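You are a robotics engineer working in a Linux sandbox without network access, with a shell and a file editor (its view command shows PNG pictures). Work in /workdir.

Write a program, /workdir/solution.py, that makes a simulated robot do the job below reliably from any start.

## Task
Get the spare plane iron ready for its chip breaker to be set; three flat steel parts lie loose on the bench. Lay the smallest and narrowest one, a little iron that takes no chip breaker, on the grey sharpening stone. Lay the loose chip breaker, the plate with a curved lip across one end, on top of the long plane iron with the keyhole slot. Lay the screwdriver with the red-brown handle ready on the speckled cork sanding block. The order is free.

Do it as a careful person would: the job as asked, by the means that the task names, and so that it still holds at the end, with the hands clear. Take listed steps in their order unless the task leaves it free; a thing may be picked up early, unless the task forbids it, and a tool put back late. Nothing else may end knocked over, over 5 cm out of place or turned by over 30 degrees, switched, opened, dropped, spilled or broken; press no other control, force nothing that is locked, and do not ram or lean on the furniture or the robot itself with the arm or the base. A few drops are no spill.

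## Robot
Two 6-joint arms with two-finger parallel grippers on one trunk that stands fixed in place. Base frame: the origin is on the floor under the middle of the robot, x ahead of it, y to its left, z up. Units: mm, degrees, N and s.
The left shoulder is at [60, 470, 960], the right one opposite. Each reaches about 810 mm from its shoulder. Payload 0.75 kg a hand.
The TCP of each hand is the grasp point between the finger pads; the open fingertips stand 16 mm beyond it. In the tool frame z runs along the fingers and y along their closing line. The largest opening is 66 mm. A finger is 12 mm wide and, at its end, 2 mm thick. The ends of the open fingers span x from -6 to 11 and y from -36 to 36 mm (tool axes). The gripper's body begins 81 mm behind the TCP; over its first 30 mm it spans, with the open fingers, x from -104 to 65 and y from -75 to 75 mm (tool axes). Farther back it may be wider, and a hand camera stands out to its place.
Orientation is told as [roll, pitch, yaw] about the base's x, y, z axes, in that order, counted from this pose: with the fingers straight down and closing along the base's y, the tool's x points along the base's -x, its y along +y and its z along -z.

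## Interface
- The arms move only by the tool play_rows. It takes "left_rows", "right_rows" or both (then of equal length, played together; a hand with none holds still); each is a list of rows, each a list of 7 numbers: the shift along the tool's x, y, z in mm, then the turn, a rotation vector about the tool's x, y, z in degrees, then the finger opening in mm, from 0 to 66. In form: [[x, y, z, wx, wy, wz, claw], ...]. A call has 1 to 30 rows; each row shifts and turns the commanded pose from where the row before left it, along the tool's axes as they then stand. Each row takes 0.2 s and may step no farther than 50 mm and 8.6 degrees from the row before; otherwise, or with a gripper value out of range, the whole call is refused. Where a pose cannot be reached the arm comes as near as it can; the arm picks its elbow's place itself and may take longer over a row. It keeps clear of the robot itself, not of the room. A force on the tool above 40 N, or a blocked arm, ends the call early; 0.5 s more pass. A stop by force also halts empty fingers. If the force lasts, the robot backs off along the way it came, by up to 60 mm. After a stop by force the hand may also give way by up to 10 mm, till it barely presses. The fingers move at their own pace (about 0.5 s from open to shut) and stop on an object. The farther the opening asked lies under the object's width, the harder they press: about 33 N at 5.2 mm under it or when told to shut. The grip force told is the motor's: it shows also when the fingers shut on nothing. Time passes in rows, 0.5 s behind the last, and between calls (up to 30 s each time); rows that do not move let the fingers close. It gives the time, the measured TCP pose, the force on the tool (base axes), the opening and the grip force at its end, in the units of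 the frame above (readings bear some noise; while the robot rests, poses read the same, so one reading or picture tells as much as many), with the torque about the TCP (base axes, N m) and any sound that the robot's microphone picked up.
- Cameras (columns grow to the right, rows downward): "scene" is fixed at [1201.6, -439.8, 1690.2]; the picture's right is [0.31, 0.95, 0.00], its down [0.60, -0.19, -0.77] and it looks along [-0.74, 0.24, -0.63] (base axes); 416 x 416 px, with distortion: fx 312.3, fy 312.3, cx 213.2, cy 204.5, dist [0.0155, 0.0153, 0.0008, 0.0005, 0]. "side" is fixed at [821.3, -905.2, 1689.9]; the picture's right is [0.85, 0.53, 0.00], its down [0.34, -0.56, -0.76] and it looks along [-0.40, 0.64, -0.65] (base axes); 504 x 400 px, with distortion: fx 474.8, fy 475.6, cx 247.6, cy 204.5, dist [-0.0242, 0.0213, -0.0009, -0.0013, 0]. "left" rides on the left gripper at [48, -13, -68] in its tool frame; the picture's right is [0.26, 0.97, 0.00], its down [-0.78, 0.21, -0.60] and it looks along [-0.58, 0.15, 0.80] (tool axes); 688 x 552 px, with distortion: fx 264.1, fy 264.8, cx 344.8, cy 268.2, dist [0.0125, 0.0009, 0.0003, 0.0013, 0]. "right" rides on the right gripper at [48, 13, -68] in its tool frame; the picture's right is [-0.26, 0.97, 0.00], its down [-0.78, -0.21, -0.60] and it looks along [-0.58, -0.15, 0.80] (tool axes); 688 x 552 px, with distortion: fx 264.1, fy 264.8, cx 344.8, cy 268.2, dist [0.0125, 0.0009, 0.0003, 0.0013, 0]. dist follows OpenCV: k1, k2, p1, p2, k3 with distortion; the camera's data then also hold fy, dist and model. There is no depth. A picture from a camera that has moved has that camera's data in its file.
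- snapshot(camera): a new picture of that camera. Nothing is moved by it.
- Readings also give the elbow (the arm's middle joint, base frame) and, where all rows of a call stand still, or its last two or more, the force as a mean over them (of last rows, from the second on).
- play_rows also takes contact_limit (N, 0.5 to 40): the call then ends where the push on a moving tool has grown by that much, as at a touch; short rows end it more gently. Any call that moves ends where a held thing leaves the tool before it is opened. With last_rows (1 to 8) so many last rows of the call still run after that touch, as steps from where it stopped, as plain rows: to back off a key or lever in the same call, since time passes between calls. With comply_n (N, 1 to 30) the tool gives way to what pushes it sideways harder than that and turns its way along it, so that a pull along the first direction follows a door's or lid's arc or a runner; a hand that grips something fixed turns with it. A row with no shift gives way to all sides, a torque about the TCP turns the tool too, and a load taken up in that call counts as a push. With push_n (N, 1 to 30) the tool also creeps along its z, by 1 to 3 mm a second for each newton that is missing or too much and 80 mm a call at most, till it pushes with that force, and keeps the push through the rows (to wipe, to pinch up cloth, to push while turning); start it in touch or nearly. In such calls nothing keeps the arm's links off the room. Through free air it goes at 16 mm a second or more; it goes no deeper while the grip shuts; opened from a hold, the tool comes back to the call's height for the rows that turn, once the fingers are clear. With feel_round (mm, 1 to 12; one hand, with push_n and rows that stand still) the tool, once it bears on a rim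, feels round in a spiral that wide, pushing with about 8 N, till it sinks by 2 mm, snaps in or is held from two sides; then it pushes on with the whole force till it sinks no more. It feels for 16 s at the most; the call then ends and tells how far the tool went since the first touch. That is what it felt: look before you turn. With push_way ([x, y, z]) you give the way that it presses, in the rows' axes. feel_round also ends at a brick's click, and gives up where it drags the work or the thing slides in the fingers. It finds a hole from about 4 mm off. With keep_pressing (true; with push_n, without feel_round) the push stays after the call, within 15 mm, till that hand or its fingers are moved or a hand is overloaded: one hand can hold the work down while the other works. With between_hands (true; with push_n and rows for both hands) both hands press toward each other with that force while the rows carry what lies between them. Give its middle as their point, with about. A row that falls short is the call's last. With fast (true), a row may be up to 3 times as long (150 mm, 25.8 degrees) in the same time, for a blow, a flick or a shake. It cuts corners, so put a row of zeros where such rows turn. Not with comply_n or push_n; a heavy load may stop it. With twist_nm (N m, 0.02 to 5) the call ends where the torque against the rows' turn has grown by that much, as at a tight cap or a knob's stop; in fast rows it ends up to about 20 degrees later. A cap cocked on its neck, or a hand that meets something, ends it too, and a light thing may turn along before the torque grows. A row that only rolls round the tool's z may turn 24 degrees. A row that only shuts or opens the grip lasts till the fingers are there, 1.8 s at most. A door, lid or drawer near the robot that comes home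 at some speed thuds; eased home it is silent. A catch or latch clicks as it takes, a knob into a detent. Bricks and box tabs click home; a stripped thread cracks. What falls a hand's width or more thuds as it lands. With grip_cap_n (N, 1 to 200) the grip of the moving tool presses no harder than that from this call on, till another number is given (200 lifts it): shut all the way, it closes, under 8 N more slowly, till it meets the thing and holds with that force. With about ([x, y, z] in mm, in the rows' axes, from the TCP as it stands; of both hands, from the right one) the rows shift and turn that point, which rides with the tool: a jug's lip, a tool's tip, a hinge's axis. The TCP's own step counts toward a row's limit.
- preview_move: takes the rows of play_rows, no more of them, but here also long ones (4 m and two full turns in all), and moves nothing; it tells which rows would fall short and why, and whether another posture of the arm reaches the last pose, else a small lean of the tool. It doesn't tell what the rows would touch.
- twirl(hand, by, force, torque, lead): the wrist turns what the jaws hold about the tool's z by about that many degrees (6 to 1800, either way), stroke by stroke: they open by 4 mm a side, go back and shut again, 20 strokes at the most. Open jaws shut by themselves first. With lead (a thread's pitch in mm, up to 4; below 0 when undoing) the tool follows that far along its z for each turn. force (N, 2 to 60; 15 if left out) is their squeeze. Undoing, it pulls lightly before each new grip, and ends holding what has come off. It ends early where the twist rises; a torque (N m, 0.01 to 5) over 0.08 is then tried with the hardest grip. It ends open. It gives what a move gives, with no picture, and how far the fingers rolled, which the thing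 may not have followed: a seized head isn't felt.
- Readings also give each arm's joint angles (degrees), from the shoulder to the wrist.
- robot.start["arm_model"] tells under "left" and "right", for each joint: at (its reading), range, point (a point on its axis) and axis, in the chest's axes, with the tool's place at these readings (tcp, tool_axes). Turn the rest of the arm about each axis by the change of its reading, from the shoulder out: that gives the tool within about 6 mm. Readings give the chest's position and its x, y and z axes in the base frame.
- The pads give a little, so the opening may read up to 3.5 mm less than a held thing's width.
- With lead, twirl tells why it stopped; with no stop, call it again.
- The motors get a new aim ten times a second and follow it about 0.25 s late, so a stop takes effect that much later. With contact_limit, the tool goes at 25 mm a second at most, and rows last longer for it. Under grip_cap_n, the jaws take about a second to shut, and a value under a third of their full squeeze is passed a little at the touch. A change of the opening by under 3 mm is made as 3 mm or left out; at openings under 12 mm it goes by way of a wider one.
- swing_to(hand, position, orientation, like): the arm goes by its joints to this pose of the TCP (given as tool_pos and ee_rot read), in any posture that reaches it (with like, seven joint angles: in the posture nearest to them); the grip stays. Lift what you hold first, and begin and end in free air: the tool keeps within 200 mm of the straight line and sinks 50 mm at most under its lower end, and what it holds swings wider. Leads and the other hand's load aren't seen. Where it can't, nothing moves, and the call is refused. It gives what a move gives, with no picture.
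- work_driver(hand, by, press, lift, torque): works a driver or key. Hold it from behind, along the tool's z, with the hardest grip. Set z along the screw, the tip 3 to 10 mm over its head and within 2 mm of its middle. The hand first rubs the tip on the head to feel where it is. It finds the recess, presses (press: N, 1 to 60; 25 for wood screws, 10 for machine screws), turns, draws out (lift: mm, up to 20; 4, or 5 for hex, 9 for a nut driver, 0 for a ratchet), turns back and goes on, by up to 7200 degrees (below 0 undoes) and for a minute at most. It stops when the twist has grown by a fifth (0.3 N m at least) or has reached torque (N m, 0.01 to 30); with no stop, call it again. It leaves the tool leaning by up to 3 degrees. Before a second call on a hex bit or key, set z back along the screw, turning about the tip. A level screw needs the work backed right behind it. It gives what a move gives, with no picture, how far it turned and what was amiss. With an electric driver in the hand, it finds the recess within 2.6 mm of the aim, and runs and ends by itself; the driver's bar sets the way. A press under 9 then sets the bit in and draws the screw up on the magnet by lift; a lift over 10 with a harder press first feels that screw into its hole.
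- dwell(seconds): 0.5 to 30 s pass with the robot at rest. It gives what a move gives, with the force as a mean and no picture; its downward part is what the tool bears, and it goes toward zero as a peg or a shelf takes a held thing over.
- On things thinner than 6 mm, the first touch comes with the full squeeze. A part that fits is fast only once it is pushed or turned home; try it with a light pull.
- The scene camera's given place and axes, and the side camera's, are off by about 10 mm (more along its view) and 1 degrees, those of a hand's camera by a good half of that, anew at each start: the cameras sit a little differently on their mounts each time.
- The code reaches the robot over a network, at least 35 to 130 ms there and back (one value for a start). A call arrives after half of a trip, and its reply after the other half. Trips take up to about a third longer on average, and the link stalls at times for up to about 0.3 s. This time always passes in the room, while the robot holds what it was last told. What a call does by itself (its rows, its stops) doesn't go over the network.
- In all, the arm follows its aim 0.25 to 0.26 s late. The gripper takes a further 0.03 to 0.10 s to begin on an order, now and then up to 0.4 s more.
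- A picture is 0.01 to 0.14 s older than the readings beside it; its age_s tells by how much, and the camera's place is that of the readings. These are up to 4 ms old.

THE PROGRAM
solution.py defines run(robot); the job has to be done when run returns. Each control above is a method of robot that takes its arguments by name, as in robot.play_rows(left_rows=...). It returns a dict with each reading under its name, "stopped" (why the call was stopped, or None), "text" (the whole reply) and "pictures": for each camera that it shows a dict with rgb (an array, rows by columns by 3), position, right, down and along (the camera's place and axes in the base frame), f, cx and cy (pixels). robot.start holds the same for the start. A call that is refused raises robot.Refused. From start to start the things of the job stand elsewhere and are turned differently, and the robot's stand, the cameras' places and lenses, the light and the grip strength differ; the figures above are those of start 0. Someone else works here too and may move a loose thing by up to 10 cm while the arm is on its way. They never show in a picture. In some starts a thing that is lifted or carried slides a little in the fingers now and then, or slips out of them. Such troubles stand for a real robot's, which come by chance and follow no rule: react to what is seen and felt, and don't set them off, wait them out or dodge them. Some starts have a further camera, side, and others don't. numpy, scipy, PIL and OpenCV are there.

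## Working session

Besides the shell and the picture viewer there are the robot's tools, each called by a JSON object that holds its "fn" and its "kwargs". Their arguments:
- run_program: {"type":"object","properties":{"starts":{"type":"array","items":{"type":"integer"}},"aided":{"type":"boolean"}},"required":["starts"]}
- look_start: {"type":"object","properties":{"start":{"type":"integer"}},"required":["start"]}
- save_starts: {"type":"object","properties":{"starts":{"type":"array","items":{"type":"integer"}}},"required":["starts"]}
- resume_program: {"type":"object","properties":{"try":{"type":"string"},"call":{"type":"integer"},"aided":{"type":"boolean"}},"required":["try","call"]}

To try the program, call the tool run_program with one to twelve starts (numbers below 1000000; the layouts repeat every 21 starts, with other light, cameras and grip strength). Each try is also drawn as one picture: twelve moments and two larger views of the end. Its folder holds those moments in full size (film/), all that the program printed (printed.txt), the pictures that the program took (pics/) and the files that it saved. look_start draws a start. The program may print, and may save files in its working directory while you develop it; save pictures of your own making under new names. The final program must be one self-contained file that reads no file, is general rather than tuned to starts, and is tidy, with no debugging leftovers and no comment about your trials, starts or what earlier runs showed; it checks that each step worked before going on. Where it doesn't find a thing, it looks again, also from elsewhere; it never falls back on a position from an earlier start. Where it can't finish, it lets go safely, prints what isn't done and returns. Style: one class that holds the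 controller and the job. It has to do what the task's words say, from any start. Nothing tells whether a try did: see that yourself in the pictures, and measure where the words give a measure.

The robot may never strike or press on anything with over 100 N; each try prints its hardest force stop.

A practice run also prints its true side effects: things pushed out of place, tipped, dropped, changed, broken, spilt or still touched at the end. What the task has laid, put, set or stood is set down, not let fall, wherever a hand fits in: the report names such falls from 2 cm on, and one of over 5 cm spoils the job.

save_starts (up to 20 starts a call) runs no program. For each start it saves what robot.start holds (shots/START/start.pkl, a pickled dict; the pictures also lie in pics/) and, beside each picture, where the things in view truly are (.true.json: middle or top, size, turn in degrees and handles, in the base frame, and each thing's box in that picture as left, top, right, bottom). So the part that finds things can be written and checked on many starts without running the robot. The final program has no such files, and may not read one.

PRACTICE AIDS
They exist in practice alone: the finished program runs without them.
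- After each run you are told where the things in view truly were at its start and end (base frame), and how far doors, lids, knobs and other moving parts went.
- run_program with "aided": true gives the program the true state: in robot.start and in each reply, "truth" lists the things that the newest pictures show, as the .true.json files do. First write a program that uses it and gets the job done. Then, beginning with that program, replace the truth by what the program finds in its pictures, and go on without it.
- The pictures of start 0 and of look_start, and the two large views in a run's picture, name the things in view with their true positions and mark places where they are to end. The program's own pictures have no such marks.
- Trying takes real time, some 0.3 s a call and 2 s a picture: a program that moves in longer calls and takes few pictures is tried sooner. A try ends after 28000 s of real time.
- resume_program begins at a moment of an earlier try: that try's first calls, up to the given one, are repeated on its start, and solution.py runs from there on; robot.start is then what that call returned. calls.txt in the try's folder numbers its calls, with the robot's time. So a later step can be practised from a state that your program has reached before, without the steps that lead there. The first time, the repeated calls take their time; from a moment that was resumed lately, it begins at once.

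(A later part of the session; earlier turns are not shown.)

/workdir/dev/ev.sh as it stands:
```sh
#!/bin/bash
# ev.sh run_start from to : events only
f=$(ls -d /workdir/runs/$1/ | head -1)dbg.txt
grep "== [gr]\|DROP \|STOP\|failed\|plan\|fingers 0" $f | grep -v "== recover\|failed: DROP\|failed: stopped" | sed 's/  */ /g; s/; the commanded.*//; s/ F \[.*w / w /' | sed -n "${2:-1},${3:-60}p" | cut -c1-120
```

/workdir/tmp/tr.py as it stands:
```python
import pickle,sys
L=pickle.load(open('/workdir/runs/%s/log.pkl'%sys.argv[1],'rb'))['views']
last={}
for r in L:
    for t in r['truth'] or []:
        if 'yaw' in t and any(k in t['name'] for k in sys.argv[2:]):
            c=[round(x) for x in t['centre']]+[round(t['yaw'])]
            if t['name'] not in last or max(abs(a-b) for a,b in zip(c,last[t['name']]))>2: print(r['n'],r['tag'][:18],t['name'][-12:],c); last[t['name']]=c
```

{"fn": "run_program", "kwargs": {"starts": [96,92,100,97,98], "aided": true}}

```text
start 96: the program ran to its end; ended at 234 s after 172 calls; force stops 0; side effects: none; picture: runs/024_start96/film.png
truly, at the start (base frame, mm): block plane iron middle [604.0, -53.0, 881.0], turned -63.0 degrees; diamond sharpening stone middle [629.0, -251.0, 893.0], turned 89.0 degrees; spare chip breaker middle [490.0, 73.0, 888.0], turned 0.0 degrees; spare iron middle [554.0, -132.0, 881.0], turned -63.0 degrees; chip breaker screwdriver middle [465.0, 333.0, 890.0], turned 124.0 degrees; sanding block middle [679.0, 155.0, 895.0], turned 7.0 degrees; spare chip breaker screw middle [490.0, 92.0, 883.0], turned to 179.9 degrees (shut 0.0, open 180.0); beeswax block middle [610.0, 350.0, 891.0], turned 70.0 degrees
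truly, at the end (base frame, mm): block plane iron middle [629.0, -245.0, 907.0], turned -92.0 degrees; diamond sharpening stone middle [629.0, -251.0, 893.0], turned 89.0 degrees; spare chip breaker middle [546.0, -135.0, 890.0], turned -63.0 degrees; spare iron middle [554.0, -132.0, 881.0], turned -63.0 degrees; chip breaker screwdriver middle [696.0, 167.0, 920.0], turned 87.0 degrees; sanding block middle [681.0, 156.0, 895.0], turned 6.0 degrees; smoothing plane lateral lever middle [565.0, -515.0, 985.0], turned to 0.0 degrees (shut -24.0, open 24.0); smoothing plane cam lever middle [562.0, -538.0, 988.0], turned to -0.0 degrees (shut 0.0, open 95.0); smoothing plane iron middle [558.0, -559.0, 950.0], turned -8.0 degrees; smoothing plane depth wheel middle [560.0, -546.0, 914.0], turned to 60.0 degrees (shut -120.0, open 240.0); smoothing plane middle [557.0, -566.0, 942.0], turned -8.0 degrees; smoothing plane lever cap middle [555.0, -585.0, 939.0], turned -8.0 degrees; smoothing plane chip breaker middle [555.0, -583.0, 932.0], turned -8.0 degrees; beeswax block middle [610.0, 350.0, 891.0], turned 70.0 degrees; jack plane cam lever middle [663.0, -515.0, 988.0], turned to -0.0 degrees (shut 0.0, open 95.0); jack plane iron middle [659.0, -535.0, 950.0], turned -9.0 degrees
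truly, parts that move: spare chip breaker screw turns from 0 (shut) to 180 (open) degrees: 179.9 at the start, 179.5 to 180 on the way, 179.5 at the end; smoothing plane lateral lever turns from -24 (shut) to 24 (open) degrees: 0 at the start, 0 to 0 on the way, 0 at the end; smoothing plane cam lever turns from 0 (shut) to 95 (open) degrees: -0 at the start, -0 to -0 on the way, -0 at the end; smoothing plane depth wheel turns from -120 (shut) to 240 (open) degrees: 60 at the start, 60 to 60 on the way, 60 at the end; jack plane cam lever turns from 0 (shut) to 95 (open) degrees: -0 at the start, -0 to -0 on the way, -0 at the end; short jack plane depth wheel turns from -120 (shut) to 240 (open) degrees: 60 at the start, 60 to 60 on the way, 60 at the end; short jack plane cam lever turns from 0 (shut) to 95 (open) degrees: -0 at the start, -0 to -0 on the way, -0 at the end; short jack plane lateral lever turns from -24 (shut) to 24 (open) degrees: 0 at the start, 0 to 0 on the way, 0 at the end
transfer failed: DROP
transfer failed: DROP
transfer failed: DROP
done

start 92: the program ran to its end; ended at 250 s after 178 calls; force stops 0; side effects: none; picture: runs/024_start92/film.png
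truly, at the start (base frame, mm): block plane iron middle [401.0, -7.0, 881.0], turned 112.0 degrees; diamond sharpening stone middle [507.0, -146.0, 893.0], turned 89.0 degrees; spare chip breaker middle [390.0, 173.0, 888.0], turned 0.0 degrees; spare iron middle [454.0, -32.0, 883.0], turned -63.0 degrees; chip breaker screwdriver middle [352.0, 358.0, 890.0], turned 0.0 degrees; sanding block middle [542.0, 239.0, 895.0], turned 46.0 degrees; spare chip breaker screw middle [390.0, 192.0, 883.0], turned to 179.9 degrees (shut 0.0, open 180.0); beeswax block middle [510.0, 450.0, 891.0], turned 70.0 degrees; smoothing plane lateral lever middle [465.0, -415.0, 985.0], turned to 0.0 degrees (shut -24.0, open 24.0); smoothing plane cam lever middle [462.0, -438.0, 988.0], turned to -0.0 degrees (shut 0.0, open 95.0); short jack plane cam lever middle [756.0, 304.0, 985.0], turned to -0.0 degrees (shut 0.0, open 95.0); jack plane lateral lever middle [566.0, -392.0, 986.0], turned to 0.0 degrees (shut -24.0, open 24.0); short jack plane iron middle [755.0, 285.0, 946.0], turned -2.0 degrees
truly, at the end (base frame, mm): block plane iron middle [507.0, -143.0, 907.0], turned 89.0 degrees; diamond sharpening stone middle [507.0, -146.0, 893.0], turned 89.0 degrees; spare chip breaker middle [518.0, -35.0, 890.0], turned -68.0 degrees; spare iron middle [534.0, -27.0, 881.0], turned -64.0 degrees; chip breaker screwdriver middle [548.0, 250.0, 920.0], turned 134.0 degrees; sanding block middle [539.0, 242.0, 895.0], turned 45.0 degrees; smoothing plane cam lever middle [462.0, -438.0, 988.0], turned to -0.0 degrees (shut 0.0, open 95.0); smoothing plane lateral lever middle [465.0, -415.0, 985.0], turned to 0.0 degrees (shut -24.0, open 24.0); smoothing plane iron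 middle [458.0, -459.0, 950.0], turned -8.0 degrees; smoothing plane lever cap middle [455.0, -485.0, 939.0], turned -8.0 degrees; smoothing plane chip breaker middle [455.0, -483.0, 932.0], turned -8.0 degrees; smoothing plane middle [457.0, -466.0, 942.0], turned -8.0 degrees; smoothing plane depth wheel middle [460.0, -446.0, 914.0], turned to 60.0 degrees (shut -120.0, open 240.0); jack plane cam lever middle [563.0, -415.0, 988.0], turned to -0.0 degrees (shut 0.0, open 95.0); jack plane lateral lever middle [566.0, -392.0, 986.0], turned to 0.0 degrees (shut -24.0, open 24.0); jack plane iron middle [559.0, -435.0, 950.0], turned -9.0 degrees
truly, parts that move: spare chip breaker screw turns from 0 (shut) to 180 (open) degrees: 179.9 at the start, 178.4 to 180 on the way, 178.4 at the end; smoothing plane lateral lever turns from -24 (shut) to 24 (open) degrees: 0 at the start, 0 to 0 on the way, 0 at the end; smoothing plane cam lever turns from 0 (shut) to 95 (open) degrees: -0 at the start, -0 to -0 on the way, -0 at the end; short jack plane cam lever turns from 0 (shut) to 95 (open) degrees: -0 at the start, -0 to -0 on the way, -0 at the end; jack plane lateral lever turns from -24 (shut) to 24 (open) degrees: 0 at the start, 0 to 0 on the way, 0 at the end; smoothing plane depth wheel turns from -120 (shut) to 240 (open) degrees: 60 at the start, 60 to 60 on the way, 60 at the end; jack plane cam lever turns from 0 (shut) to 95 (open) degrees: -0 at the start, -0 to -0 on the way, -0 at the end; jack plane depth wheel turns from -120 (shut) to 240 (open) degrees: 60 at the start, 60 to 60 on the way, 60 at the end
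transfer failed: DROP
transfer failed: DROP
transfer failed: the long iron isn't where it was
transfer failed: DROP
done

start 100: the program ran to its end; ended at 278 s after 214 calls; force stops 0; side effects: none; picture: runs/024_start100/film.png
truly, at the start (base frame, mm): block plane iron middle [510.0, 30.0, 881.0], turned -59.0 degrees; diamond sharpening stone middle [559.0, -168.0, 893.0], turned 98.0 degrees; spare chip breaker middle [440.0, 173.0, 888.0], turned 0.0 degrees; spare iron middle [504.0, -32.0, 881.0], turned -63.0 degrees; chip breaker screwdriver middle [483.0, 310.0, 890.0], turned 92.0 degrees; sanding block middle [549.0, 165.0, 895.0], turned -14.0 degrees; spare chip breaker screw middle [440.0, 192.0, 883.0], turned to 179.9 degrees (shut 0.0, open 180.0); beeswax block middle [560.0, 450.0, 891.0], turned 70.0 degrees; smoothing plane lateral lever middle [515.0, -415.0, 985.0], turned to 0.0 degrees (shut -24.0, open 24.0); smoothing plane cam lever middle [512.0, -438.0, 988.0], turned to -0.0 degrees (shut 0.0, open 95.0)
truly, at the end (base frame, mm): block plane iron middle [562.0, -168.0, 907.0], turned -82.0 degrees; diamond sharpening stone middle [559.0, -168.0, 893.0], turned 98.0 degrees; spare chip breaker middle [497.0, -36.0, 891.0], turned -63.0 degrees; spare iron middle [505.0, -33.0, 881.0], turned -63.0 degrees; chip breaker screwdriver middle [555.0, 167.0, 920.0], turned 75.0 degrees; sanding block middle [549.0, 165.0, 895.0], turned -14.0 degrees; smoothing plane cam lever middle [512.0, -438.0, 988.0], turned to -0.0 degrees (shut 0.0, open 95.0); smoothing plane lateral lever middle [515.0, -415.0, 985.0], turned to 0.0 degrees (shut -24.0, open 24.0); smoothing plane iron middle [508.0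, -459.0, 950.0], turned -8.0 degrees; smoothing plane lever cap middle [505.0, -485.0, 939.0], turned -8.0 degrees; smoothing plane chip breaker middle [505.0, -483.0, 932.0], turned -8.0 degrees; smoothing plane middle [507.0, -466.0, 942.0], turned -8.0 degrees; smoothing plane depth wheel middle [510.0, -446.0, 914.0], turned to 60.0 degrees (shut -120.0, open 240.0); jack plane cam lever middle [613.0, -415.0, 988.0], turned to -0.0 degrees (shut 0.0, open 95.0); jack plane lateral lever middle [616.0, -392.0, 986.0], turned to 0.0 degrees (shut -24.0, open 24.0); beeswax block middle [560.0, 450.0, 891.0], turned 70.0 degrees
truly, parts that move: spare chip breaker screw turns from 0 (shut) to 180 (open) degrees: 179.9 at the start, 175.1 to 179.9 on the way, 175.1 at the end; smoothing plane lateral lever turns from -24 (shut) to 24 (open) degrees: 0 at the start, 0 to 0 on the way, 0 at the end; smoothing plane cam lever turns from 0 (shut) to 95 (open) degrees: -0 at the start, -0 to -0 on the way, -0 at the end; smoothing plane depth wheel turns from -120 (shut) to 240 (open) degrees: 60 at the start, 60 to 60 on the way, 60 at the end; jack plane cam lever turns from 0 (shut) to 95 (open) degrees: -0 at the start, -0 to -0 on the way, -0 at the end; jack plane depth wheel turns from -120 (shut) to 240 (open) degrees: 60 at the start, 60 to 60 on the way, 60 at the end; short jack plane depth wheel turns from -120 (shut) to 240 (open) degrees: 60 at the start, 60 to 60 on the way, 60 at the end; short jack plane cam lever turns from 0 (shut) to 95 (open) degrees: -0 at the start, -0 to -0 on the way, -0 at the end
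transfer failed: DROP
transfer failed: it has moved
transfer failed: DROP
transfer failed: DROP
done

start 97: the program ran to its end; ended at 188 s after 145 calls; force stops 0; side effects: none; picture: runs/024_start97/film.png
truly, at the start (base frame, mm): block plane iron middle [440.0, -59.0, 881.0], turned 66.0 degrees; diamond sharpening stone middle [540.0, -270.0, 893.0], turned 90.0 degrees; spare chip breaker middle [440.0, 73.0, 888.0], turned 0.0 degrees; spare iron middle [504.0, -132.0, 881.0], turned -63.0 degrees; chip breaker screwdriver middle [560.0, 218.0, 890.0], turned 50.0 degrees; sanding block middle [535.0, 63.0, 895.0], turned 108.0 degrees; spare chip breaker screw middle [440.0, 92.0, 883.0], turned to 179.9 degrees (shut 0.0, open 180.0); beeswax block middle [560.0, 350.0, 891.0], turned 70.0 degrees
truly, at the end (base frame, mm): block plane iron middle [542.0, -270.0, 907.0], turned 90.0 degrees; diamond sharpening stone middle [540.0, -270.0, 893.0], turned 90.0 degrees; spare chip breaker middle [496.0, -137.0, 891.0], turned -63.0 degrees; spare iron middle [504.0, -132.0, 881.0], turned -63.0 degrees; chip breaker screwdriver middle [540.0, 47.0, 920.0], turned 29.0 degrees; sanding block middle [540.0, 62.0, 895.0], turned 109.0 degrees; smoothing plane lateral lever middle [515.0, -515.0, 985.0], turned to 0.0 degrees (shut -24.0, open 24.0); smoothing plane cam lever middle [512.0, -538.0, 988.0], turned to -0.0 degrees (shut 0.0, open 95.0); smoothing plane iron middle [508.0, -559.0, 950.0], turned -8.0 degrees; smoothing plane depth wheel middle [510.0, -546.0, 914.0], turned to 60.0 degrees (shut -120.0, open 240.0); smoothing plane middle [507.0, -566.0, 942.0], turned -8.0 degrees; smoothing plane lever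 cap middle [505.0, -585.0, 939.0], turned -8.0 degrees; jack plane lateral lever middle [616.0, -492.0, 986.0], turned to 0.0 degrees (shut -24.0, open 24.0); smoothing plane chip breaker middle [505.0, -583.0, 932.0], turned -8.0 degrees; jack plane cam lever middle [613.0, -515.0, 988.0], turned to -0.0 degrees (shut 0.0, open 95.0); beeswax block middle [560.0, 350.0, 891.0], turned 70.0 degrees
truly, parts that move: spare chip breaker screw turns from 0 (shut) to 180 (open) degrees: 179.9 at the start, 178.6 to 180 on the way, 178.7 at the end; smoothing plane lateral lever turns from -24 (shut) to 24 (open) degrees: 0 at the start, 0 to 0 on the way, 0 at the end; smoothing plane cam lever turns from 0 (shut) to 95 (open) degrees: -0 at the start, -0 to -0 on the way, -0 at the end; smoothing plane depth wheel turns from -120 (shut) to 240 (open) degrees: 60 at the start, 60 to 60 on the way, 60 at the end; jack plane cam lever turns from 0 (shut) to 95 (open) degrees: -0 at the start, -0 to -0 on the way, -0 at the end; jack plane lateral lever turns from -24 (shut) to 24 (open) degrees: 0 at the start, 0 to 0 on the way, 0 at the end; short jack plane depth wheel turns from -120 (shut) to 240 (open) degrees: 60 at the start, 60 to 60 on the way, 60 at the end; short jack plane cam lever turns from 0 (shut) to 95 (open) degrees: -0 at the start, -0 to -0 on the way, -0 at the end
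transfer failed: DROP
transfer failed: DROP
transfer failed: DROP
done

start 98: the program ran to its end; ended at 290 s after 213 calls; force stops 1, the hardest at 40 N; side effects: none; picture: runs/024_start98/film.png
truly, at the start (base frame, mm): block plane iron middle [487.0, -3.0, 881.0], turned -49.0 degrees; diamond sharpening stone middle [553.0, -232.0, 893.0], turned -91.0 degrees; spare chip breaker middle [440.0, 123.0, 888.0], turned 0.0 degrees; spare iron middle [504.0, -82.0, 881.0], turned -63.0 degrees; chip breaker screwdriver middle [418.0, 284.0, 890.0], turned -45.0 degrees; sanding block middle [609.0, 126.0, 895.0], turned 1.0 degrees; spare chip breaker screw middle [440.0, 142.0, 883.0], turned to 179.9 degrees (shut 0.0, open 180.0); beeswax block middle [560.0, 400.0, 891.0], turned 70.0 degrees
truly, at the end (base frame, mm): block plane iron middle [552.0, -229.0, 907.0], turned -92.0 degrees; diamond sharpening stone middle [553.0, -232.0, 893.0], turned -91.0 degrees; spare chip breaker middle [494.0, -87.0, 890.0], turned -63.0 degrees; spare iron middle [505.0, -81.0, 881.0], turned -63.0 degrees; chip breaker screwdriver middle [624.0, 130.0, 920.0], turned 80.0 degrees; sanding block middle [609.0, 126.0, 895.0], turned 1.0 degrees; smoothing plane lateral lever middle [515.0, -465.0, 985.0], turned to 0.0 degrees (shut -24.0, open 24.0); smoothing plane cam lever middle [512.0, -488.0, 988.0], turned to -0.0 degrees (shut 0.0, open 95.0); smoothing plane iron middle [508.0, -509.0, 950.0], turned -8.0 degrees; smoothing plane lever cap middle [505.0, -535.0, 939.0], turned -8.0 degrees; smoothing plane middle [507.0, -516.0, 942.0], turned -8.0 degrees; smoothing plane depth wheel middle [510.0, -496.0, 914.0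], turned to 60.0 degrees (shut -120.0, open 240.0); smoothing plane chip breaker middle [505.0, -533.0, 932.0], turned -8.0 degrees; jack plane cam lever middle [613.0, -465.0, 988.0], turned to -0.0 degrees (shut 0.0, open 95.0); beeswax block middle [560.0, 400.0, 891.0], turned 70.0 degrees; jack plane iron middle [609.0, -485.0, 950.0], turned -9.0 degrees
truly, parts that move: spare chip breaker screw turns from 0 (shut) to 180 (open) degrees: 179.9 at the start, 179.3 to 180 on the way, 179.5 at the end; smoothing plane lateral lever turns from -24 (shut) to 24 (open) degrees: 0 at the start, 0 to 0 on the way, 0 at the end; smoothing plane cam lever turns from 0 (shut) to 95 (open) degrees: -0 at the start, -0 to -0 on the way, -0 at the end; smoothing plane depth wheel turns from -120 (shut) to 240 (open) degrees: 60 at the start, 60 to 60 on the way, 60 at the end; jack plane cam lever turns from 0 (shut) to 95 (open) degrees: -0 at the start, -0 to -0 on the way, -0 at the end; jack plane depth wheel turns from -120 (shut) to 240 (open) degrees: 60 at the start, 60 to 60 on the way, 60 at the end; jack plane lateral lever turns from -24 (shut) to 24 (open) degrees: 0 at the start, 0 to 0 on the way, 0 at the end; short jack plane depth wheel turns from -120 (shut) to 240 (open) degrees: 60 at the start, 60 to 60 on the way, 60 at the end
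transfer failed: DROP
transfer failed: it isn't in the fingers
transfer failed: DROP
transfer failed: the long iron isn't where it was
transfer failed: DROP
done
```

```bash
cd /workdir && ls src dev && wc -l src/*.py && python tmp/tr.py 024_start92 "spare iron" "spare chip"; dev/ev.sh 024_start92 | cut -c1-200 | tail -80
```

```text
dev:
ba.py
build.sh
dbg.py
e.py
ed.py
ev.sh
exp_collect.py
exp_head.py
fing.py
fing2.py
fing3.py
fit.py
geo.py
kin.py
lay.py
lg.sh
lib.py
mont.py
mounts.py
orth.py
pm.py
st.py
summ.py
sv.py
t1.py
t10.py
t11.py
t12.py
t13.py
t14.py
t15.py
t16.py
t17.py
t18.py
t19.py
t2.py
t20.py
t21.py
t22.py
t23.py
t24.py
t25.py
t26.py
t27.py
t28.py
t29.py
t3.py
t30.py
t31.py
t32.py
t33.py
t34.py
t35.py
t36.py
t37.py
t38.py
t39.py
t4.py
t40.py
t41.py
t42.py
t43.py
t44.py
t45.py
t46.py
t47.py
t5.py
t6.py
t7.py
t8.py
t9.py
tplan.py

src:
a_head.py
b_things.py
c_plan.py
d_vision.py
e_find.py
m_job.py
  189 src/a_head.py
  101 src/b_things.py
  195 src/c_plan.py
  211 src/d_vision.py
  180 src/e_find.py
  568 src/m_job.py
 1444 total
4 survey  chip breaker [390, 173, 888, 0]
4 survey  spare iron [454, -32, 883, -63]
16 grasp little iron spare iron [494, -28, 881, -64]
18 grasp little iron spare iron [529, -24, 881, -64]
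66 grasp chip breaker chip breaker [394, 173, 888, 0]
74 inspect chip break chip breaker [431, 53, 888, -15]
90 aim  chip breaker [420, 54, 938, -63]
97 survey  chip breaker [517, -36, 891, -68]
108 grasp chip breaker spare iron [532, -27, 881, -65]
110 aim  chip breaker [563, -107, 953, -64]
110 aim  spare iron [578, -98, 944, -61]
112 aim  chip breaker [422, 52, 939, -64]
112 aim  spare iron [438, 60, 929, -61]
114 aim  chip breaker [481, -128, 958, -64]
114 aim  spare iron [497, -119, 949, -61]
123 survey  chip breaker [518, -35, 890, -68]
123 survey  spare iron [534, -27, 881, -64]
 plan little iron 4.0 right [180. 15. 10.] None
 plan little iron 8.1 right [180. 15. 20.] None
[ 13 23.7] == grasp little iron
[ 21 34.0] fingers 0.0 r tip [390.4 -13.7 881. ] dir 21 w 34.2
[ 26 39.5] DROP little iron r tip [ 491.1 -142.5 940.9] dir -3 w 34.2
 plan little iron 0.1 right [180. 15. 0.] None
 plan little iron -1.9 right [180. 15. 0.] None
[ 33 51.0] == grasp little iron
[ 44 62.5] fingers 0.0 r tip [ 511.1 -144.6 907.7] dir -1 w 34.2
 plan chip breaker 5.5 left [180. 15. 0.] [425.6 48. 75. ]
 plan chip breaker 3.4 left [180. 15. 0.] [423.6 48. 75. ]
[ 56 80.6] == grasp chip breaker
[ 65 90.6] fingers 0.0 l tip [389.3 166.6 882.2] dir -90 w 49.8
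 plan chip breaker 2.3 right [ 0. 30. 0.] None
 plan chip breaker 0.4 right [ 0. 30. 0.] None
[ 77 110.2] == grasp chip breaker
[ 87 120.8] fingers 0.0 r tip [433.5 54.1 882.9] dir 75 w 49.8
[ 92 127.7] DROP chip breaker r tip [521.5 -27. 940.4] dir 26 w 49.8
 plan chip breaker 3.3 right [ 0. 30. 0.] None
 plan chip breaker 1.7 right [ 0. 30. 0.] None
[ 99 135.1] == grasp chip breaker
[107 145.8] fingers 0.0 r tip [517.6 -33.9 881.5] dir 23 w 50.7
transfer failed: the long iron isn't where it was
 plan chip breaker 5.6 right [ 0. 25. -20.] None
 plan chip breaker 3.6 right [ 0. 25. -20.] None
 plan screwdriver 0.3 left [180. 10. 0.] None
 plan screwdriver -1.7 left [180. 10. 0.] None
[128 179.9] == grasp screwdriver
[139 191.0] fingers 0.0 l tip [349.9 387.7 885. ] dir -89 w 28.8
[144 200.6] DROP screwdriver l tip [524.4 225.8 942.9] dir 46 w 28.8
 plan screwdriver 0.3 left [180. 10. 0.] None
 plan screwdriver -1.7 left [180. 10. 0.] None
[151 212.7] == grasp screwdriver
[163 226.1] fingers 0.0 l tip [526.6 228.7 914.5] dir 48 w 28.5
```

```bash
cd /workdir && cat src/a_head.py src/b_things.py src/c_plan.py
```

```text
"""Lay the little iron on the stone, the chip breaker on the long iron and the screwdriver on the cork block.

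Lengths are in mm and angles in degrees. A pose is a 4 x 4 matrix in the base frame. A thing's own frame has its
origin on the surface under its middle, x along its length (away from the edge, lip or blade) and z up.
"""
import itertools

import cv2
import numpy as np
from scipy.linalg import block_diag
from scipy.ndimage import map_coordinates
from scipy.optimize import linprog
from scipy.spatial import ConvexHull
from scipy.spatial.transform import Rotation

HANDS = ("left", "right")
BENCH_Z = 880.0

# The arms: shoulders, link lengths and the range of the six joints (the elbow is 0 when stretched).
SHOULDER = {"left": np.array([60.0, 470.0, 960.0]), "right": np.array([60.0, -470.0, 960.0])}
UPPER_ARM, FOREARM, WRIST_TO_TCP = 305.85, 300.0, 199.74
JOINT_LOW = np.array([-170.0, -88.0, 20.0, -165.0, 8.0, -168.0])
JOINT_HIGH = np.array([170.0, 78.0, 160.0, 165.0, 121.0, 168.0])
REACH, EASY_REACH = 598.0, 586.0  # from shoulder to wrist: short of full stretch, and for looking
JOINTS = {"left": slice(0, 6), "right": slice(6, 12)}  # each arm's share in a vector over all joints

# The hands, in the tool frame.
FINGERS_DOWN = np.diag([-1.0, 1.0, -1.0, 1.0])
TIP = np.array([8.2, 0.0, 16.0])  # between the fingertips' corners on the camera's side
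TIP_WIDTH, TIP_THICKNESS = 9.7, 2.3
FULL_OPENING = 66.0


# ---------------------------------------------------------------- poses and kinematics

def shift(x=0.0, y=0.0, z=0.0):
    """Translation; the arguments may be arrays."""
    offset = np.stack(np.broadcast_arrays(x, y, z), -1)
    pose = np.tile(np.eye(4), offset.shape[:-1] + (1, 1))
    pose[..., :3, 3] = offset
    return pose


def turn(axis, angle):
    """Rotation about the axis 'x', 'y' or 'z'; the angle may be an array."""
    angle = np.radians(angle)
    i, j = {"x": (1, 2), "y": (2, 0), "z": (0, 1)}[axis]
    pose = np.tile(np.eye(4), angle.shape + (1, 1))
    pose[..., i, i] = pose[..., j, j] = np.cos(angle)
    pose[..., j, i], pose[..., i, j] = np.sin(angle), -np.sin(angle)
    return pose


def step_pose(step):
    """The pose of a shift and a rotation vector."""
    pose = shift(*step[:3])
    pose[:3, :3] = Rotation.from_rotvec(step[3:], degrees=True).as_matrix()
    return pose


def step_between(a, b):
    """The shift and rotation vector that lead from pose a to pose b, in a's axes."""
    relative = np.linalg.inv(a) @ b
    return np.r_[relative[:3, 3], Rotation.from_matrix(relative[:3, :3]).as_rotvec(degrees=True)]


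def apply(pose, points):
    return np.asarray(points) @ np.swapaxes(pose[..., :3, :3], -1, -2) + (
        pose[:3, 3] if pose.ndim == 2 else pose[..., None, :3, 3])


def heading(pose):
    return np.degrees(np.arctan2(pose[..., 1, 0], pose[..., 0, 0]))


def bearing(hand, point):
    """The direction from a shoulder to a point, seen from above."""
    return np.degrees(np.arctan2(*(point - SHOULDER[hand])[1::-1]))


def combinations(*values):
    """One row for each way to choose from these lists of values."""
    return np.array(list(itertools.product(*values)), float)


def wrap(angle):
    return (angle + 180.0) % 360.0 - 180.0


def forward(hand, q):
    return (shift(*SHOULDER[hand]) @ turn("z", q[0]) @ turn("y", q[1]) @ shift(z=UPPER_ARM) @ turn("y", q[2])
            @ shift(z=FOREARM) @ turn("z", q[3]) @ turn("y", q[4]) @ turn("z", q[5]) @ shift(z=WRIST_TO_TCP))


def slopes_of(measure, q):
    """How a measure changes with each of these joint angles."""
    return (np.array([measure(q + 0.01 * unit) for unit in np.eye(len(q))]) - measure(q)).T / 0.01


def inverse(hand, tool):
    """Joint angles for tool poses, elbow up. Out of reach the elbow's angle is 0."""
    wrist = tool[..., :3, 3] - WRIST_TO_TCP * tool[..., :3, 2] - SHOULDER[hand]
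    base = np.degrees(np.arctan2(wrist[..., 1], wrist[..., 0]))
    cosine = np.clip(((wrist ** 2).sum(-1) - UPPER_ARM ** 2 - FOREARM ** 2) / (2 * UPPER_ARM * FOREARM), -1, 1)
    elbow = np.arccos(cosine)
    shoulder = np.degrees(np.arctan2(np.hypot(wrist[..., 0], wrist[..., 1]), wrist[..., 2])
                          - np.arctan2(FOREARM * np.sin(elbow), UPPER_ARM + FOREARM * cosine))
    elbow = np.degrees(elbow)
    m = turn("y", -shoulder - elbow) @ turn("z", -base) @ tool
    rest = np.degrees([np.arctan2(m[..., 1, 2], m[..., 0, 2]), np.arccos(np.clip(m[..., 2, 2], -1, 1)),
                       np.arctan2(m[..., 2, 1], -m[..., 2, 0])])
    return np.stack([base, shoulder, elbow, *rest], -1)


def hand_pose(x, y, z, direction, tilt):
    """The tool with its fingertips at x, y, z, leaning by tilt so that the fingers point towards direction."""
    return shift(x, y, z) @ turn("z", direction) @ turn("y", -np.asarray(tilt)) @ FINGERS_DOWN @ shift(*-TIP)


PARK = {hand: hand_pose(330, 0.85 * SHOULDER[hand][1], BENCH_Z + 250, 0, 10) for hand in HANDS}


def friction_leads(q):
    """How far each joint's command has to lead it against friction, going backward and going forward."""
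    lever = (UPPER_ARM * np.sin(np.radians(q[1])) + FOREARM * np.sin(np.radians(q[1] + q[2]))) / 500
    return (np.array([-0.18, -1.15 - 1.35 * lever, -1.0, -0.25, -0.25, -0.17]),
            np.array([0.18, -0.28, -0.1, 0.2, 0.22, 0.17]))


def offset_doubt(hand):
    """The covariance of the joint readings' errors: degrees each, but only millimetres at the tool together."""
    q = inverse(hand, hand_pose(500, 0.4 * SHOULDER[hand][1], BENCH_Z + 60, 0, 15))
    slopes = slopes_of(lambda q: forward(hand, q)[:3, 3], q) / 5.0
    return np.linalg.inv(np.diag(np.array([1.0, 0.7, 1.2, 2.2, 2.0, 2.5]) ** -2) + slopes.T @ slopes)


OFFSET_DOUBT = block_diag(*map(offset_doubt, HANDS))


def sighted(sighting, offsets):
    """A thing's pose from the hand that saw it, that arm's joint readings and the pose seen in the tool frame."""
    hand, q, in_tool = sighting
    return forward(hand, q + offsets[JOINTS[hand]]) @ in_tool


def within_reach(hand, tools, reach=REACH):
    """Tool poses, drawn level towards the shoulder as far as the arm's reach demands."""
    wrist = tools[..., :3, 3] - WRIST_TO_TCP * tools[..., :3, 2] - SHOULDER[hand]
    share = np.sqrt(reach ** 2 - wrist[..., 2] ** 2) / np.hypot(wrist[..., 0], wrist[..., 1])
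    return shift(*(wrist[..., i] * np.minimum(share - 1, 0) for i in (0, 1))) @ tools


def line(start, goal, pace):
    """The poses that follow start on the straight way to goal, at most pace mm or a fifth of that in degrees apart."""
    step = step_between(start, goal)
    count = int(max(np.linalg.norm(step[:3]), 5 * np.linalg.norm(step[3:])) / pace + 0.99)
    return [start @ step_pose(step * (i + 1) / count) for i in range(count)]


def path_over(hand, start, goal, heights, pace):
    """Tool poses from over start to over goal, the fingertips at these two heights, turning as the wrist allows."""
    places, leans = [], []
    for pose, height in zip((start, goal), heights):
        tip = apply(pose, TIP)
        outward = bearing(hand, tip)
        direction = outward + wrap(heading(pose @ FINGERS_DOWN) - outward)
        places.append([*tip[:2], height, direction])
        leans.append(turn("z", -direction) @ shift(*-tip) @ pose @ shift(*TIP))
    way, leaning = np.subtract(places[1], places[0]), step_between(*leans)
    count = int(max(np.linalg.norm(way[:3]), 5 * np.hypot(way[3], np.linalg.norm(leaning))) / (0.9 * pace)) + 1
    return [shift(x, y, z) @ turn("z", direction) @ leans[0] @ step_pose(leaning * i / count) @ shift(*-TIP)
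            for i, (x, y, z, direction) in enumerate(np.linspace(*places, count + 1))]


def inclination(pose):
    return np.degrees(np.arccos(np.clip(pose[2, 2], -1, 1)))


def lean_and_height(pose):
    return np.r_[np.degrees(pose[:2, 2]), pose[2, 3] - BENCH_Z]


def levelled(pose):
    """A thing's pose without the slight lean that the errors of arm and fit give it."""
    return shift(*pose[:3, 3]) @ turn("z", heading(pose)) if inclination(pose) < 7 else pose


def lies_on_bench(pose):
    return inclination(pose) < 1 and pose[2, 3] < BENCH_Z + 14

# ---------------------------------------------------------------- the things

SMALL, LONG, BREAKER = "little iron", "long iron", "chip breaker"
STONE, CORK, DRIVER = "sharpening stone", "cork block", "screwdriver"
JOBS = {SMALL: STONE, BREAKER: LONG, DRIVER: CORK}
SEARCH_ORDER = (STONE, CORK, DRIVER, LONG, BREAKER, SMALL)
ATTEMPTS, PATIENCE = 25, 6  # tries for a part in all, and in a row without getting it off its place
EDGE_MARGIN = 25.0  # how far a part's middle is kept from where the bench may end
PLACE_HEIGHT = {STONE: 26.0, LONG: 2.0, CORK: 30.0}

# Half outlines as (x, y, z) along the left side: of the top face, or for the screwdriver of its axis and radius.
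BREAKER_SLOPE = 5.3
HALF_OUTLINE = {
    SMALL: [(-54.5, 17.5, 0.5), (-48.7, 17.5, 3), (45.9, 17.5, 3), (52.8, 12.1, 3), (55, 0, 3)],
    LONG: [(-86.5, 25.4, 2), (49.6, 25.4, 2), (85.1, 16.3, 2), (86.5, 13, 2)],
    BREAKER: [(x, y, 9 + x * np.tan(np.radians(BREAKER_SLOPE)))
              for x, y in ((-64, 25.4), (39.6, 25.4), (61, 17.1), (63.7, 12))],
    STONE: [(-101.5, 38, 26), (101.5, 38, 26)],
    CORK: [(-55, 31, 30), (55, 31, 30)],
    DRIVER: [(x, r, 10 + 0.07 * x) for x, r in (
        (-73, 6), (-61, 6), (-47, 2.4), (-24.2, 2.4), (-24, 7), (-11.7, 7), (-10.5, 10.5), (-1, 9.1), (13, 13),
        (27, 14.1), (45, 15.5), (57, 14.6), (67, 14), (73, 7.6))],
}
# How each part is gripped: where along it, its width there, and the fingertips' height over its support.
GRIP_X = {SMALL: 0.0, BREAKER: 0.0, DRIVER: 30.0}
GRIP_WIDTH = {SMALL: 35.0, BREAKER: 50.8, DRIVER: 31.0}
LEAST_GRIP = {SMALL: 29.0, BREAKER: 45.0, DRIVER: 18.0}  # the opening that still shows it to be held
GRIP_Z = {SMALL: 0.0, BREAKER: 0.0, DRIVER: 4.0}
LANDING_RISK = {SMALL: 1.0, BREAKER: 0.15, DRIVER: 0.0}  # how much it matters that a fingertip lands on thin steel
# How far over that height the fingertips make their last stop, and how far under it they are told to go.
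HOVER_Z = {SMALL: 9.0, BREAKER: 15.0, DRIVER: 14.0}
PRESS_Z = {SMALL: 5.0, BREAKER: 3.0, DRIVER: 0.0}
DOWN_Z = {SMALL: 2.8, BREAKER: 3.6, DRIVER: 3.0}  # how far over it they may end
PLACE_TOLERANCE = {SMALL: 4.0, BREAKER: 2.0, DRIVER: 4.0}
# The least room for a finger beside a part, and what lack of room costs: a round handle gives way to the finger.
LEAST_ROOM = {SMALL: 1.5, BREAKER: 1.5, DRIVER: -3.0}
CROWDING_COST = {SMALL: 1.0, BREAKER: 1.0, DRIVER: 0.25}
# Where the shut fingertips hook a part to draw it along: x, z, how far off its middle line they start (not at all
# in a slot) and the lever with which it swings round.
HOOKS = {SMALL: [(-8, -5, 0, np.inf)], BREAKER: [(-3, 0, 0, np.inf)],
         DRIVER: [(25, 8, 25, np.inf), (-45, 3, 14, -115), (55, 8, 25, 110)]}
# The points of a part that have to lie over its target.
FOOTING = {
    SMALL: [(x, y, 0) for x in (-55, 55) for y in (-17.5, 17.5)],
    BREAKER: [(-56, 0, 0), (30, 0, 0)],
    DRIVER: [(-5, 0, 0), (50, 0, 0)],
}


def outline(name):
    """The closed outline, counter-clockwise from above."""
    left = np.array(HALF_OUTLINE[name], float)
    return np.vstack([left * [1, -1, 1], left[::-1][left[::-1, 1] > 0]])


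def along_sides(corners, spacing, closed=True):
    """Evenly spread points on a polygon's sides, and the sides' directions there."""
    corners = np.asarray(corners, float)
    points, directions = [], []
    for a, b in zip(corners, np.roll(corners, -1, 0) if closed else corners[1:]):
        length = np.linalg.norm(b - a)
        count = int(length / spacing + 0.3)
        points += [a + (b - a) * (i + 0.5) / count for i in range(count)]
        directions += [(b - a) / length] * count
    return np.reshape(points, (-1, 3)), np.reshape(directions, (-1, 3))


def bulk(name):
    """Points on the thing's upper rims, for keeping clear of it."""
    points = along_sides(outline(name), 6.0)[0]
    if name == DRIVER:
        points[:, 2] += 0.8 * np.abs(points[:, 1])
    if name == STONE:
        points = np.vstack([points, along_sides(outline(name) * [1.16, 1.21, 0.7], 8.0)[0]])
    return points


BULK = {name: bulk(name) for name in HALF_OUTLINE}

HALF_SIZE = {name: np.abs(outline(name)).max(0)[:2] for name in HALF_OUTLINE}


def distances(name, pose, points):
    """How far points lie, seen from above, outside the rectangle round a thing; below 0 inside it."""
    beyond = np.abs(apply(np.linalg.inv(pose), points)[..., :2]) - HALF_SIZE[name]
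    return np.linalg.norm(np.maximum(beyond, 0), axis=-1) + np.minimum(beyond.max(-1), 0)


def resting(name, pose, poses):
    """The pose in which a thing that is let go here comes to lie on the bench and the other things."""
    flat = shift(*pose[:2, 3], BENCH_Z) @ turn("z", heading(pose))
    width = [0.0] if name == DRIVER else np.linspace(-1, 1, 7)  # what is round doesn't lean sideways
    grid = combinations(np.linspace(-1, 1, 15), width, [0]) * [*HALF_SIZE[name], 0]
    heights = np.zeros(len(grid))
    for other in set(poses) & set(PLACE_HEIGHT) if name in JOBS else ():
        heights = np.maximum(heights, PLACE_HEIGHT[other] * (distances(other, poses[other], apply(flat, grid)) < 0))
    if heights.max() < 5:
        return flat
    along, across, height = linprog([GRIP_X[name], 0, 1], -(grid + [0, 0, 1]), -heights, bounds=(None, None)).x
    return flat @ shift(z=height) @ turn("y", -np.degrees(np.arctan(along))) @ turn("x", np.degrees(np.arctan(across)))

# ---------------------------------------------------------------- planning

def grip_pose(part, side, tilt, offset):
    """The tool in the part's frame: the fingers point along it (side 0) or against it (side 180)."""
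    return hand_pose(GRIP_X[part] + offset, 0.0, GRIP_Z[part], side, tilt)


def excess(value, scale):
    return (np.maximum(value, 0.0) / scale) ** 2


def strain(hand, tools):
    """What tool poses cost the arm: little at ease, much near full stretch, infinite beyond a joint's range."""
    q = inverse(hand, tools)
    cost = (excess(52 - q[..., 2], 13) + excess(25 - q[..., 4], 12) + excess(np.abs(q[..., 5]) - 130, 30)
            + excess(9 - np.minimum(q - JOINT_LOW, JOINT_HIGH - q), 3).sum(-1))
    return np.where(((q > JOINT_LOW) & (q < JOINT_HIGH)).all(-1), cost, np.inf)


def free_gaps(tools, half_width, obstacles):
    """The room for each finger (at -y and +y) beside a part of this half width, less the finger's own thickness."""
    x, y, z = np.moveaxis(apply(np.linalg.inv(tools), obstacles), -1, 0)
    depth = np.maximum(TIP[2] - z, 0)
    beside = (x < TIP[0] + 0.22 * depth + 5) & (x > TIP[0] - TIP_WIDTH - 0.34 * depth - 5) & (z < TIP[2] + 6)
    room = np.where(beside & (depth < 100), np.abs(y) - half_width - TIP_THICKNESS - 0.42 * depth, np.inf)
    return np.stack([np.where(y * side > 0, room, np.inf).min(-1, initial=np.inf) for side in (-1, 1)], -1)


def low_and_high(part, pose, obstacles):
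    """The obstacles around a part: those that a fingertip beside it may land on, and those that stand higher."""
    low = apply(np.linalg.inv(pose), obstacles)[:, 2] < 6.5
    return obstacles[low & (distances(part, pose, obstacles) > 0)], obstacles[~low]


def body_clearance(hand, tools, obstacles):
    """The least distance from the gripper's body and camera to the obstacles and the bench."""
    camera = np.array([48.0, -13.0 if hand == "left" else 13.0, -68.0])
    local = apply(np.linalg.inv(tools), obstacles)
    to_body = np.linalg.norm(local - np.clip(local, [-104, -75, -200], [65, 75, -81]), axis=-1).min(-1, initial=99)
    to_camera = np.linalg.norm(local - camera, axis=-1).min(-1, initial=99) - 22
    heights = apply(tools, [camera, (65, 0, -81), (-104, 0, -81)])[..., 2] - BENCH_Z - [22, 0, 0]
    return np.minimum(np.minimum(to_body, to_camera), heights.min(-1))


def pose_cost(hand, tools, part, obstacles):
    """The cost of gripping or releasing the part at these tool poses."""
    cost = strain(hand, tools)
    for index in np.array_split(np.flatnonzero(np.isfinite(cost)), cost.size // 500 + 1):
        chosen = tools.reshape(-1, 4, 4)[index]
        gaps = free_gaps(chosen, GRIP_WIDTH[part] / 2, obstacles)
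        clearance = body_clearance(hand, chosen, obstacles)
        cost.flat[index] += (CROWDING_COST[part] * excess(11 - gaps, 3).sum(-1)
                             + np.where(clearance > 8, excess(25 - clearance, 10), np.inf))
    return cost


def goal_poses(part):
    """Ways for a part to lie on its target, in the target's frame, and what each costs."""
    target = JOBS[part]
    if part == BREAKER:
        x, yaw, cost = np.array([(-8, 0, 0), (-19, 0, 7), (8, 180, 8), (-12, 180, 12)], float).T
        return shift(x, 0.0, PLACE_HEIGHT[target]) @ turn("z", yaw), cost
    x, y, yaw = combinations(range(-40, 41, 10), (-8, 0, 8), range(0, 360, 10)).T
    footing = np.array(FOOTING[part])
    poses = shift(x, y, PLACE_HEIGHT[target]) @ turn("z", yaw) @ shift(-footing[:, 0].mean())
    margin = (np.array(HALF_OUTLINE[target][1][:2]) - np.abs(apply(poses, footing)[..., :2])).min((1, 2))
    cost = excess(18 - margin, 5) + (poses[:, :2, 3] ** 2).sum(1) / 25 ** 2 + 2 * np.sin(np.radians(yaw)) ** 2
    return poses[margin > 3], cost[margin > 3]


GOALS = {part: goal_poses(part) for part in JOBS}


def grip_options(part):
    """The ways to hold a part, as (side, tilt, offset), and what each costs."""
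    offsets = {SMALL: range(-30, 31, 10), BREAKER: (-38, -20, -10, 0, 10, 20, 32), DRIVER: range(-10, 21, 10)}[part]
    options = combinations((0, 180), range(5, 46, 5), offsets)
    return options, excess(options[:, 1] - 10, 14) + (options[:, 2] / 15) ** 2


GRIPS = {part: grip_options(part) for part in JOBS}


def plan_goal(hand, part, grips, target_pose, obstacles):
    """For each grip the cheapest way to lay the part on its target: its cost and its index in GOALS."""
    poses, cost = GOALS[part]
    total = cost + pose_cost(hand, (target_pose @ poses)[None] @ grips[:, None], part, obstacles)
    return total.min(1), total.argmin(1)


def relay_spots(part, front, obstacles):
    """Poses for the part on the bench between the arms, away from everything else, and what each costs."""
    x, y, yaw = combinations(front + np.arange(EDGE_MARGIN, 145, 10), range(-120, 181, 12), range(0, 360, 15)).T
    poses = shift(x, y, BENCH_Z) @ turn("z", yaw)
    inside = apply(poses, outline(part))[..., 0].min(1) - front
    apart = np.array([distances(part, pose, obstacles).min() for pose in poses])
    usable = (apart > 8) & (inside > -20)
    return poses[usable], (excess(25 - apart, 8) + excess(15 - inside, 12))[usable]


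def obstacle_points(poses, *left_out):
    return np.vstack([apply(pose, BULK[name]) for name, pose in poses.items() if name not in left_out]
                     + [np.zeros((1, 3))])


def pick_costs(part, pose, obstacles):
    """For each hand, what it costs to take a part that lies at this pose with each of its grips."""
    options, option_cost = GRIPS[part]
    tools = pose @ grip_pose(part, *options.T)
    low, high = low_and_high(part, pose, obstacles)
    landing = np.minimum(excess(11 - free_gaps(tools, GRIP_WIDTH[part] / 2, low), 3), 14).sum(-1)
    on_rim = (free_gaps(tools, GRIP_WIDTH[part] / 2, high) < LEAST_ROOM[part] - 7).any(-1)  # that would tip the cork
    cost = option_cost + LANDING_RISK[part] * landing + 200 * on_rim
    return {hand: cost + pose_cost(hand, tools, part, high) for hand in HANDS}


def least_pick_cost(part, pose, obstacles):
    return min(costs.min() for costs in pick_costs(part, pose, obstacles).values())


def plan(part, poses, front, bias):
    """Choose how to move a part: (cost, hand, grip, spot). With a spot it is laid on the bench there, to be taken
    afresh; without, it goes straight to its target. bias lists a hand, a grip and what grips like it cost extra."""
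    target, obstacles = JOBS[part], obstacle_points(poses, part)
    options, option_cost = GRIPS[part]
    grips, pick = grip_pose(part, *options.T), pick_costs(part, poses[part], obstacles)
    for hand, option, extra in bias:
        spread = [1, 12, 12] if extra > 0 else [1, 40, 60]
        pick[hand] += extra * np.exp(-(((options - option) / spread) ** 2).sum(1))
    lay = {hand: plan_goal(hand, part, grips, poses[target], obstacle_points(poses, part, target))[0] for hand in HANDS}
    plans = [((pick[hand] + lay[hand]).min(), hand, options[(pick[hand] + lay[hand]).argmin()], None) for hand in HANDS]
    relay_cost = 3.0
    if min(plan[0] for plan in plans) > relay_cost + min(pick[hand].min() for hand in HANDS):
        spots, spot_cost = relay_spots(part, front, obstacles)
        if len(spots):
            tools = spots[:, None] @ grips
            strains = {hand: strain(hand, tools) for hand in HANDS}
            onward = np.min([option_cost + lay[hand] + strains[hand] for hand in HANDS], axis=(0, 2))
            for hand in HANDS:
                total = pick[hand] + strains[hand] + (relay_cost + spot_cost + onward)[:, None]
                best = np.argsort(total, axis=None)[:300]
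                spot, grip = np.unravel_index(best, total.shape)
                total = (pick[hand][grip] + pose_cost(hand, tools[spot, grip], part, obstacles)
                         + (relay_cost + spot_cost + onward)[spot])
                plans.append((total.min(), hand, options[grip[total.argmin()]], spots[spot[total.argmin()]]))
    return min(plans, key=lambda plan: plan[0])


def drags(part, pose):
    """Ways to draw a part along the bench: the fingertips' start and end, and the part's poses on the way."""
    flat = shift(*pose[:2, 3], BENCH_Z) @ turn("z", heading(pose))
    for (x, z, off, lever), angle, length in itertools.product(HOOKS[part], range(10, 360, 20), range(25, 126, 20)):
        way = apply(turn("z", angle), [1.0, 0, 0])
        if off and abs(way[1]) < 0.7:
            continue
        steps = np.outer(way, np.linspace(0, length, 8))
        stages = flat @ shift(*steps) @ shift(x) @ turn("z", np.degrees(np.arctan(steps[1] / lever))) @ shift(-x)
        start = [x, 0, z] - off * way / abs(way[1])
        yield apply(pose, start), apply(flat, start + (length + 0.3 * off) * way), stages


def plan_drags(part, poses, front):
    """Ways to draw a part to where it is easier to grip, best first: (cost, hand, tool at the start and at the end)."""
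    obstacles = obstacle_points(poses, part)
    high = obstacles[obstacles[:, 2] > BENCH_Z + 6.5]
    direction, tilt = combinations(range(0, 360, 15), range(10, 46, 5)).T
    plans = []
    for start, end, stages in drags(part, poses[part]):
        apart, track = distances(part, stages, obstacles).min(1), np.linspace(start, end, 5)
        if (apart[-1] < 3 or apart.min() < min(apart[0], 3) - 4 or stages[-1, 0, 3] < front + EDGE_MARGIN
                or any(distances(name, poses[name], track).min() < 5 for name in set(poses) & {CORK, STONE})):
            continue
        tools = hand_pose(*track.T[..., None], direction, tilt)
        gaps = free_gaps(tools, 0.0, high).min((0, 2))
        onward = min(least_pick_cost(part, stages[-1], obstacles), stages[-1, 0, 3] / 5)  # or at least come nearer
        pushing = np.cos(np.radians(direction) - np.arctan2(*(end - start)[1::-1])) + 1
        cost = onward + np.linalg.norm(end - start) / 40 + excess(tilt - 15, 14) + pushing + excess(8 - gaps, 1.5)
        for hand in HANDS:
            clearance = body_clearance(hand, tools, obstacles).min(0)
            total = cost + strain(hand, tools[[0, -1]]).sum(0) + excess(25 - clearance, 3.5)
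            total[(gaps < 0) | (clearance < 6)] = np.inf
            plans.append((total.min(), hand, *tools[[0, -1], total.argmin()]))
    return sorted(plans, key=lambda plan: plan[0])


def way_out(part, pose, front, obstacles):
    """The shortest level shift that draws a part clear of what lies on or against it, but not to the bench's edge."""
    angles, lengths = np.radians(np.arange(0, 360, 30))[:, None], np.arange(0, 81, 5)
    shifts = shift(lengths * np.cos(angles), lengths * np.sin(angles))
    apart = distances(part, shifts @ pose, obstacles[np.linalg.norm(obstacles - pose[:3, 3], axis=1) < 160])
    crowding = np.maximum(4 - apart, 0).sum(-1)
    outward = min(front + EDGE_MARGIN - pose[0, 3], 0) - shifts[..., 0, 3]
    cost = lengths + 3 * crowding + 0.2 * np.cumsum(crowding, axis=1) + excess(outward, 2)
    return shifts[np.unravel_index(cost.argmin(), cost.shape)]
```

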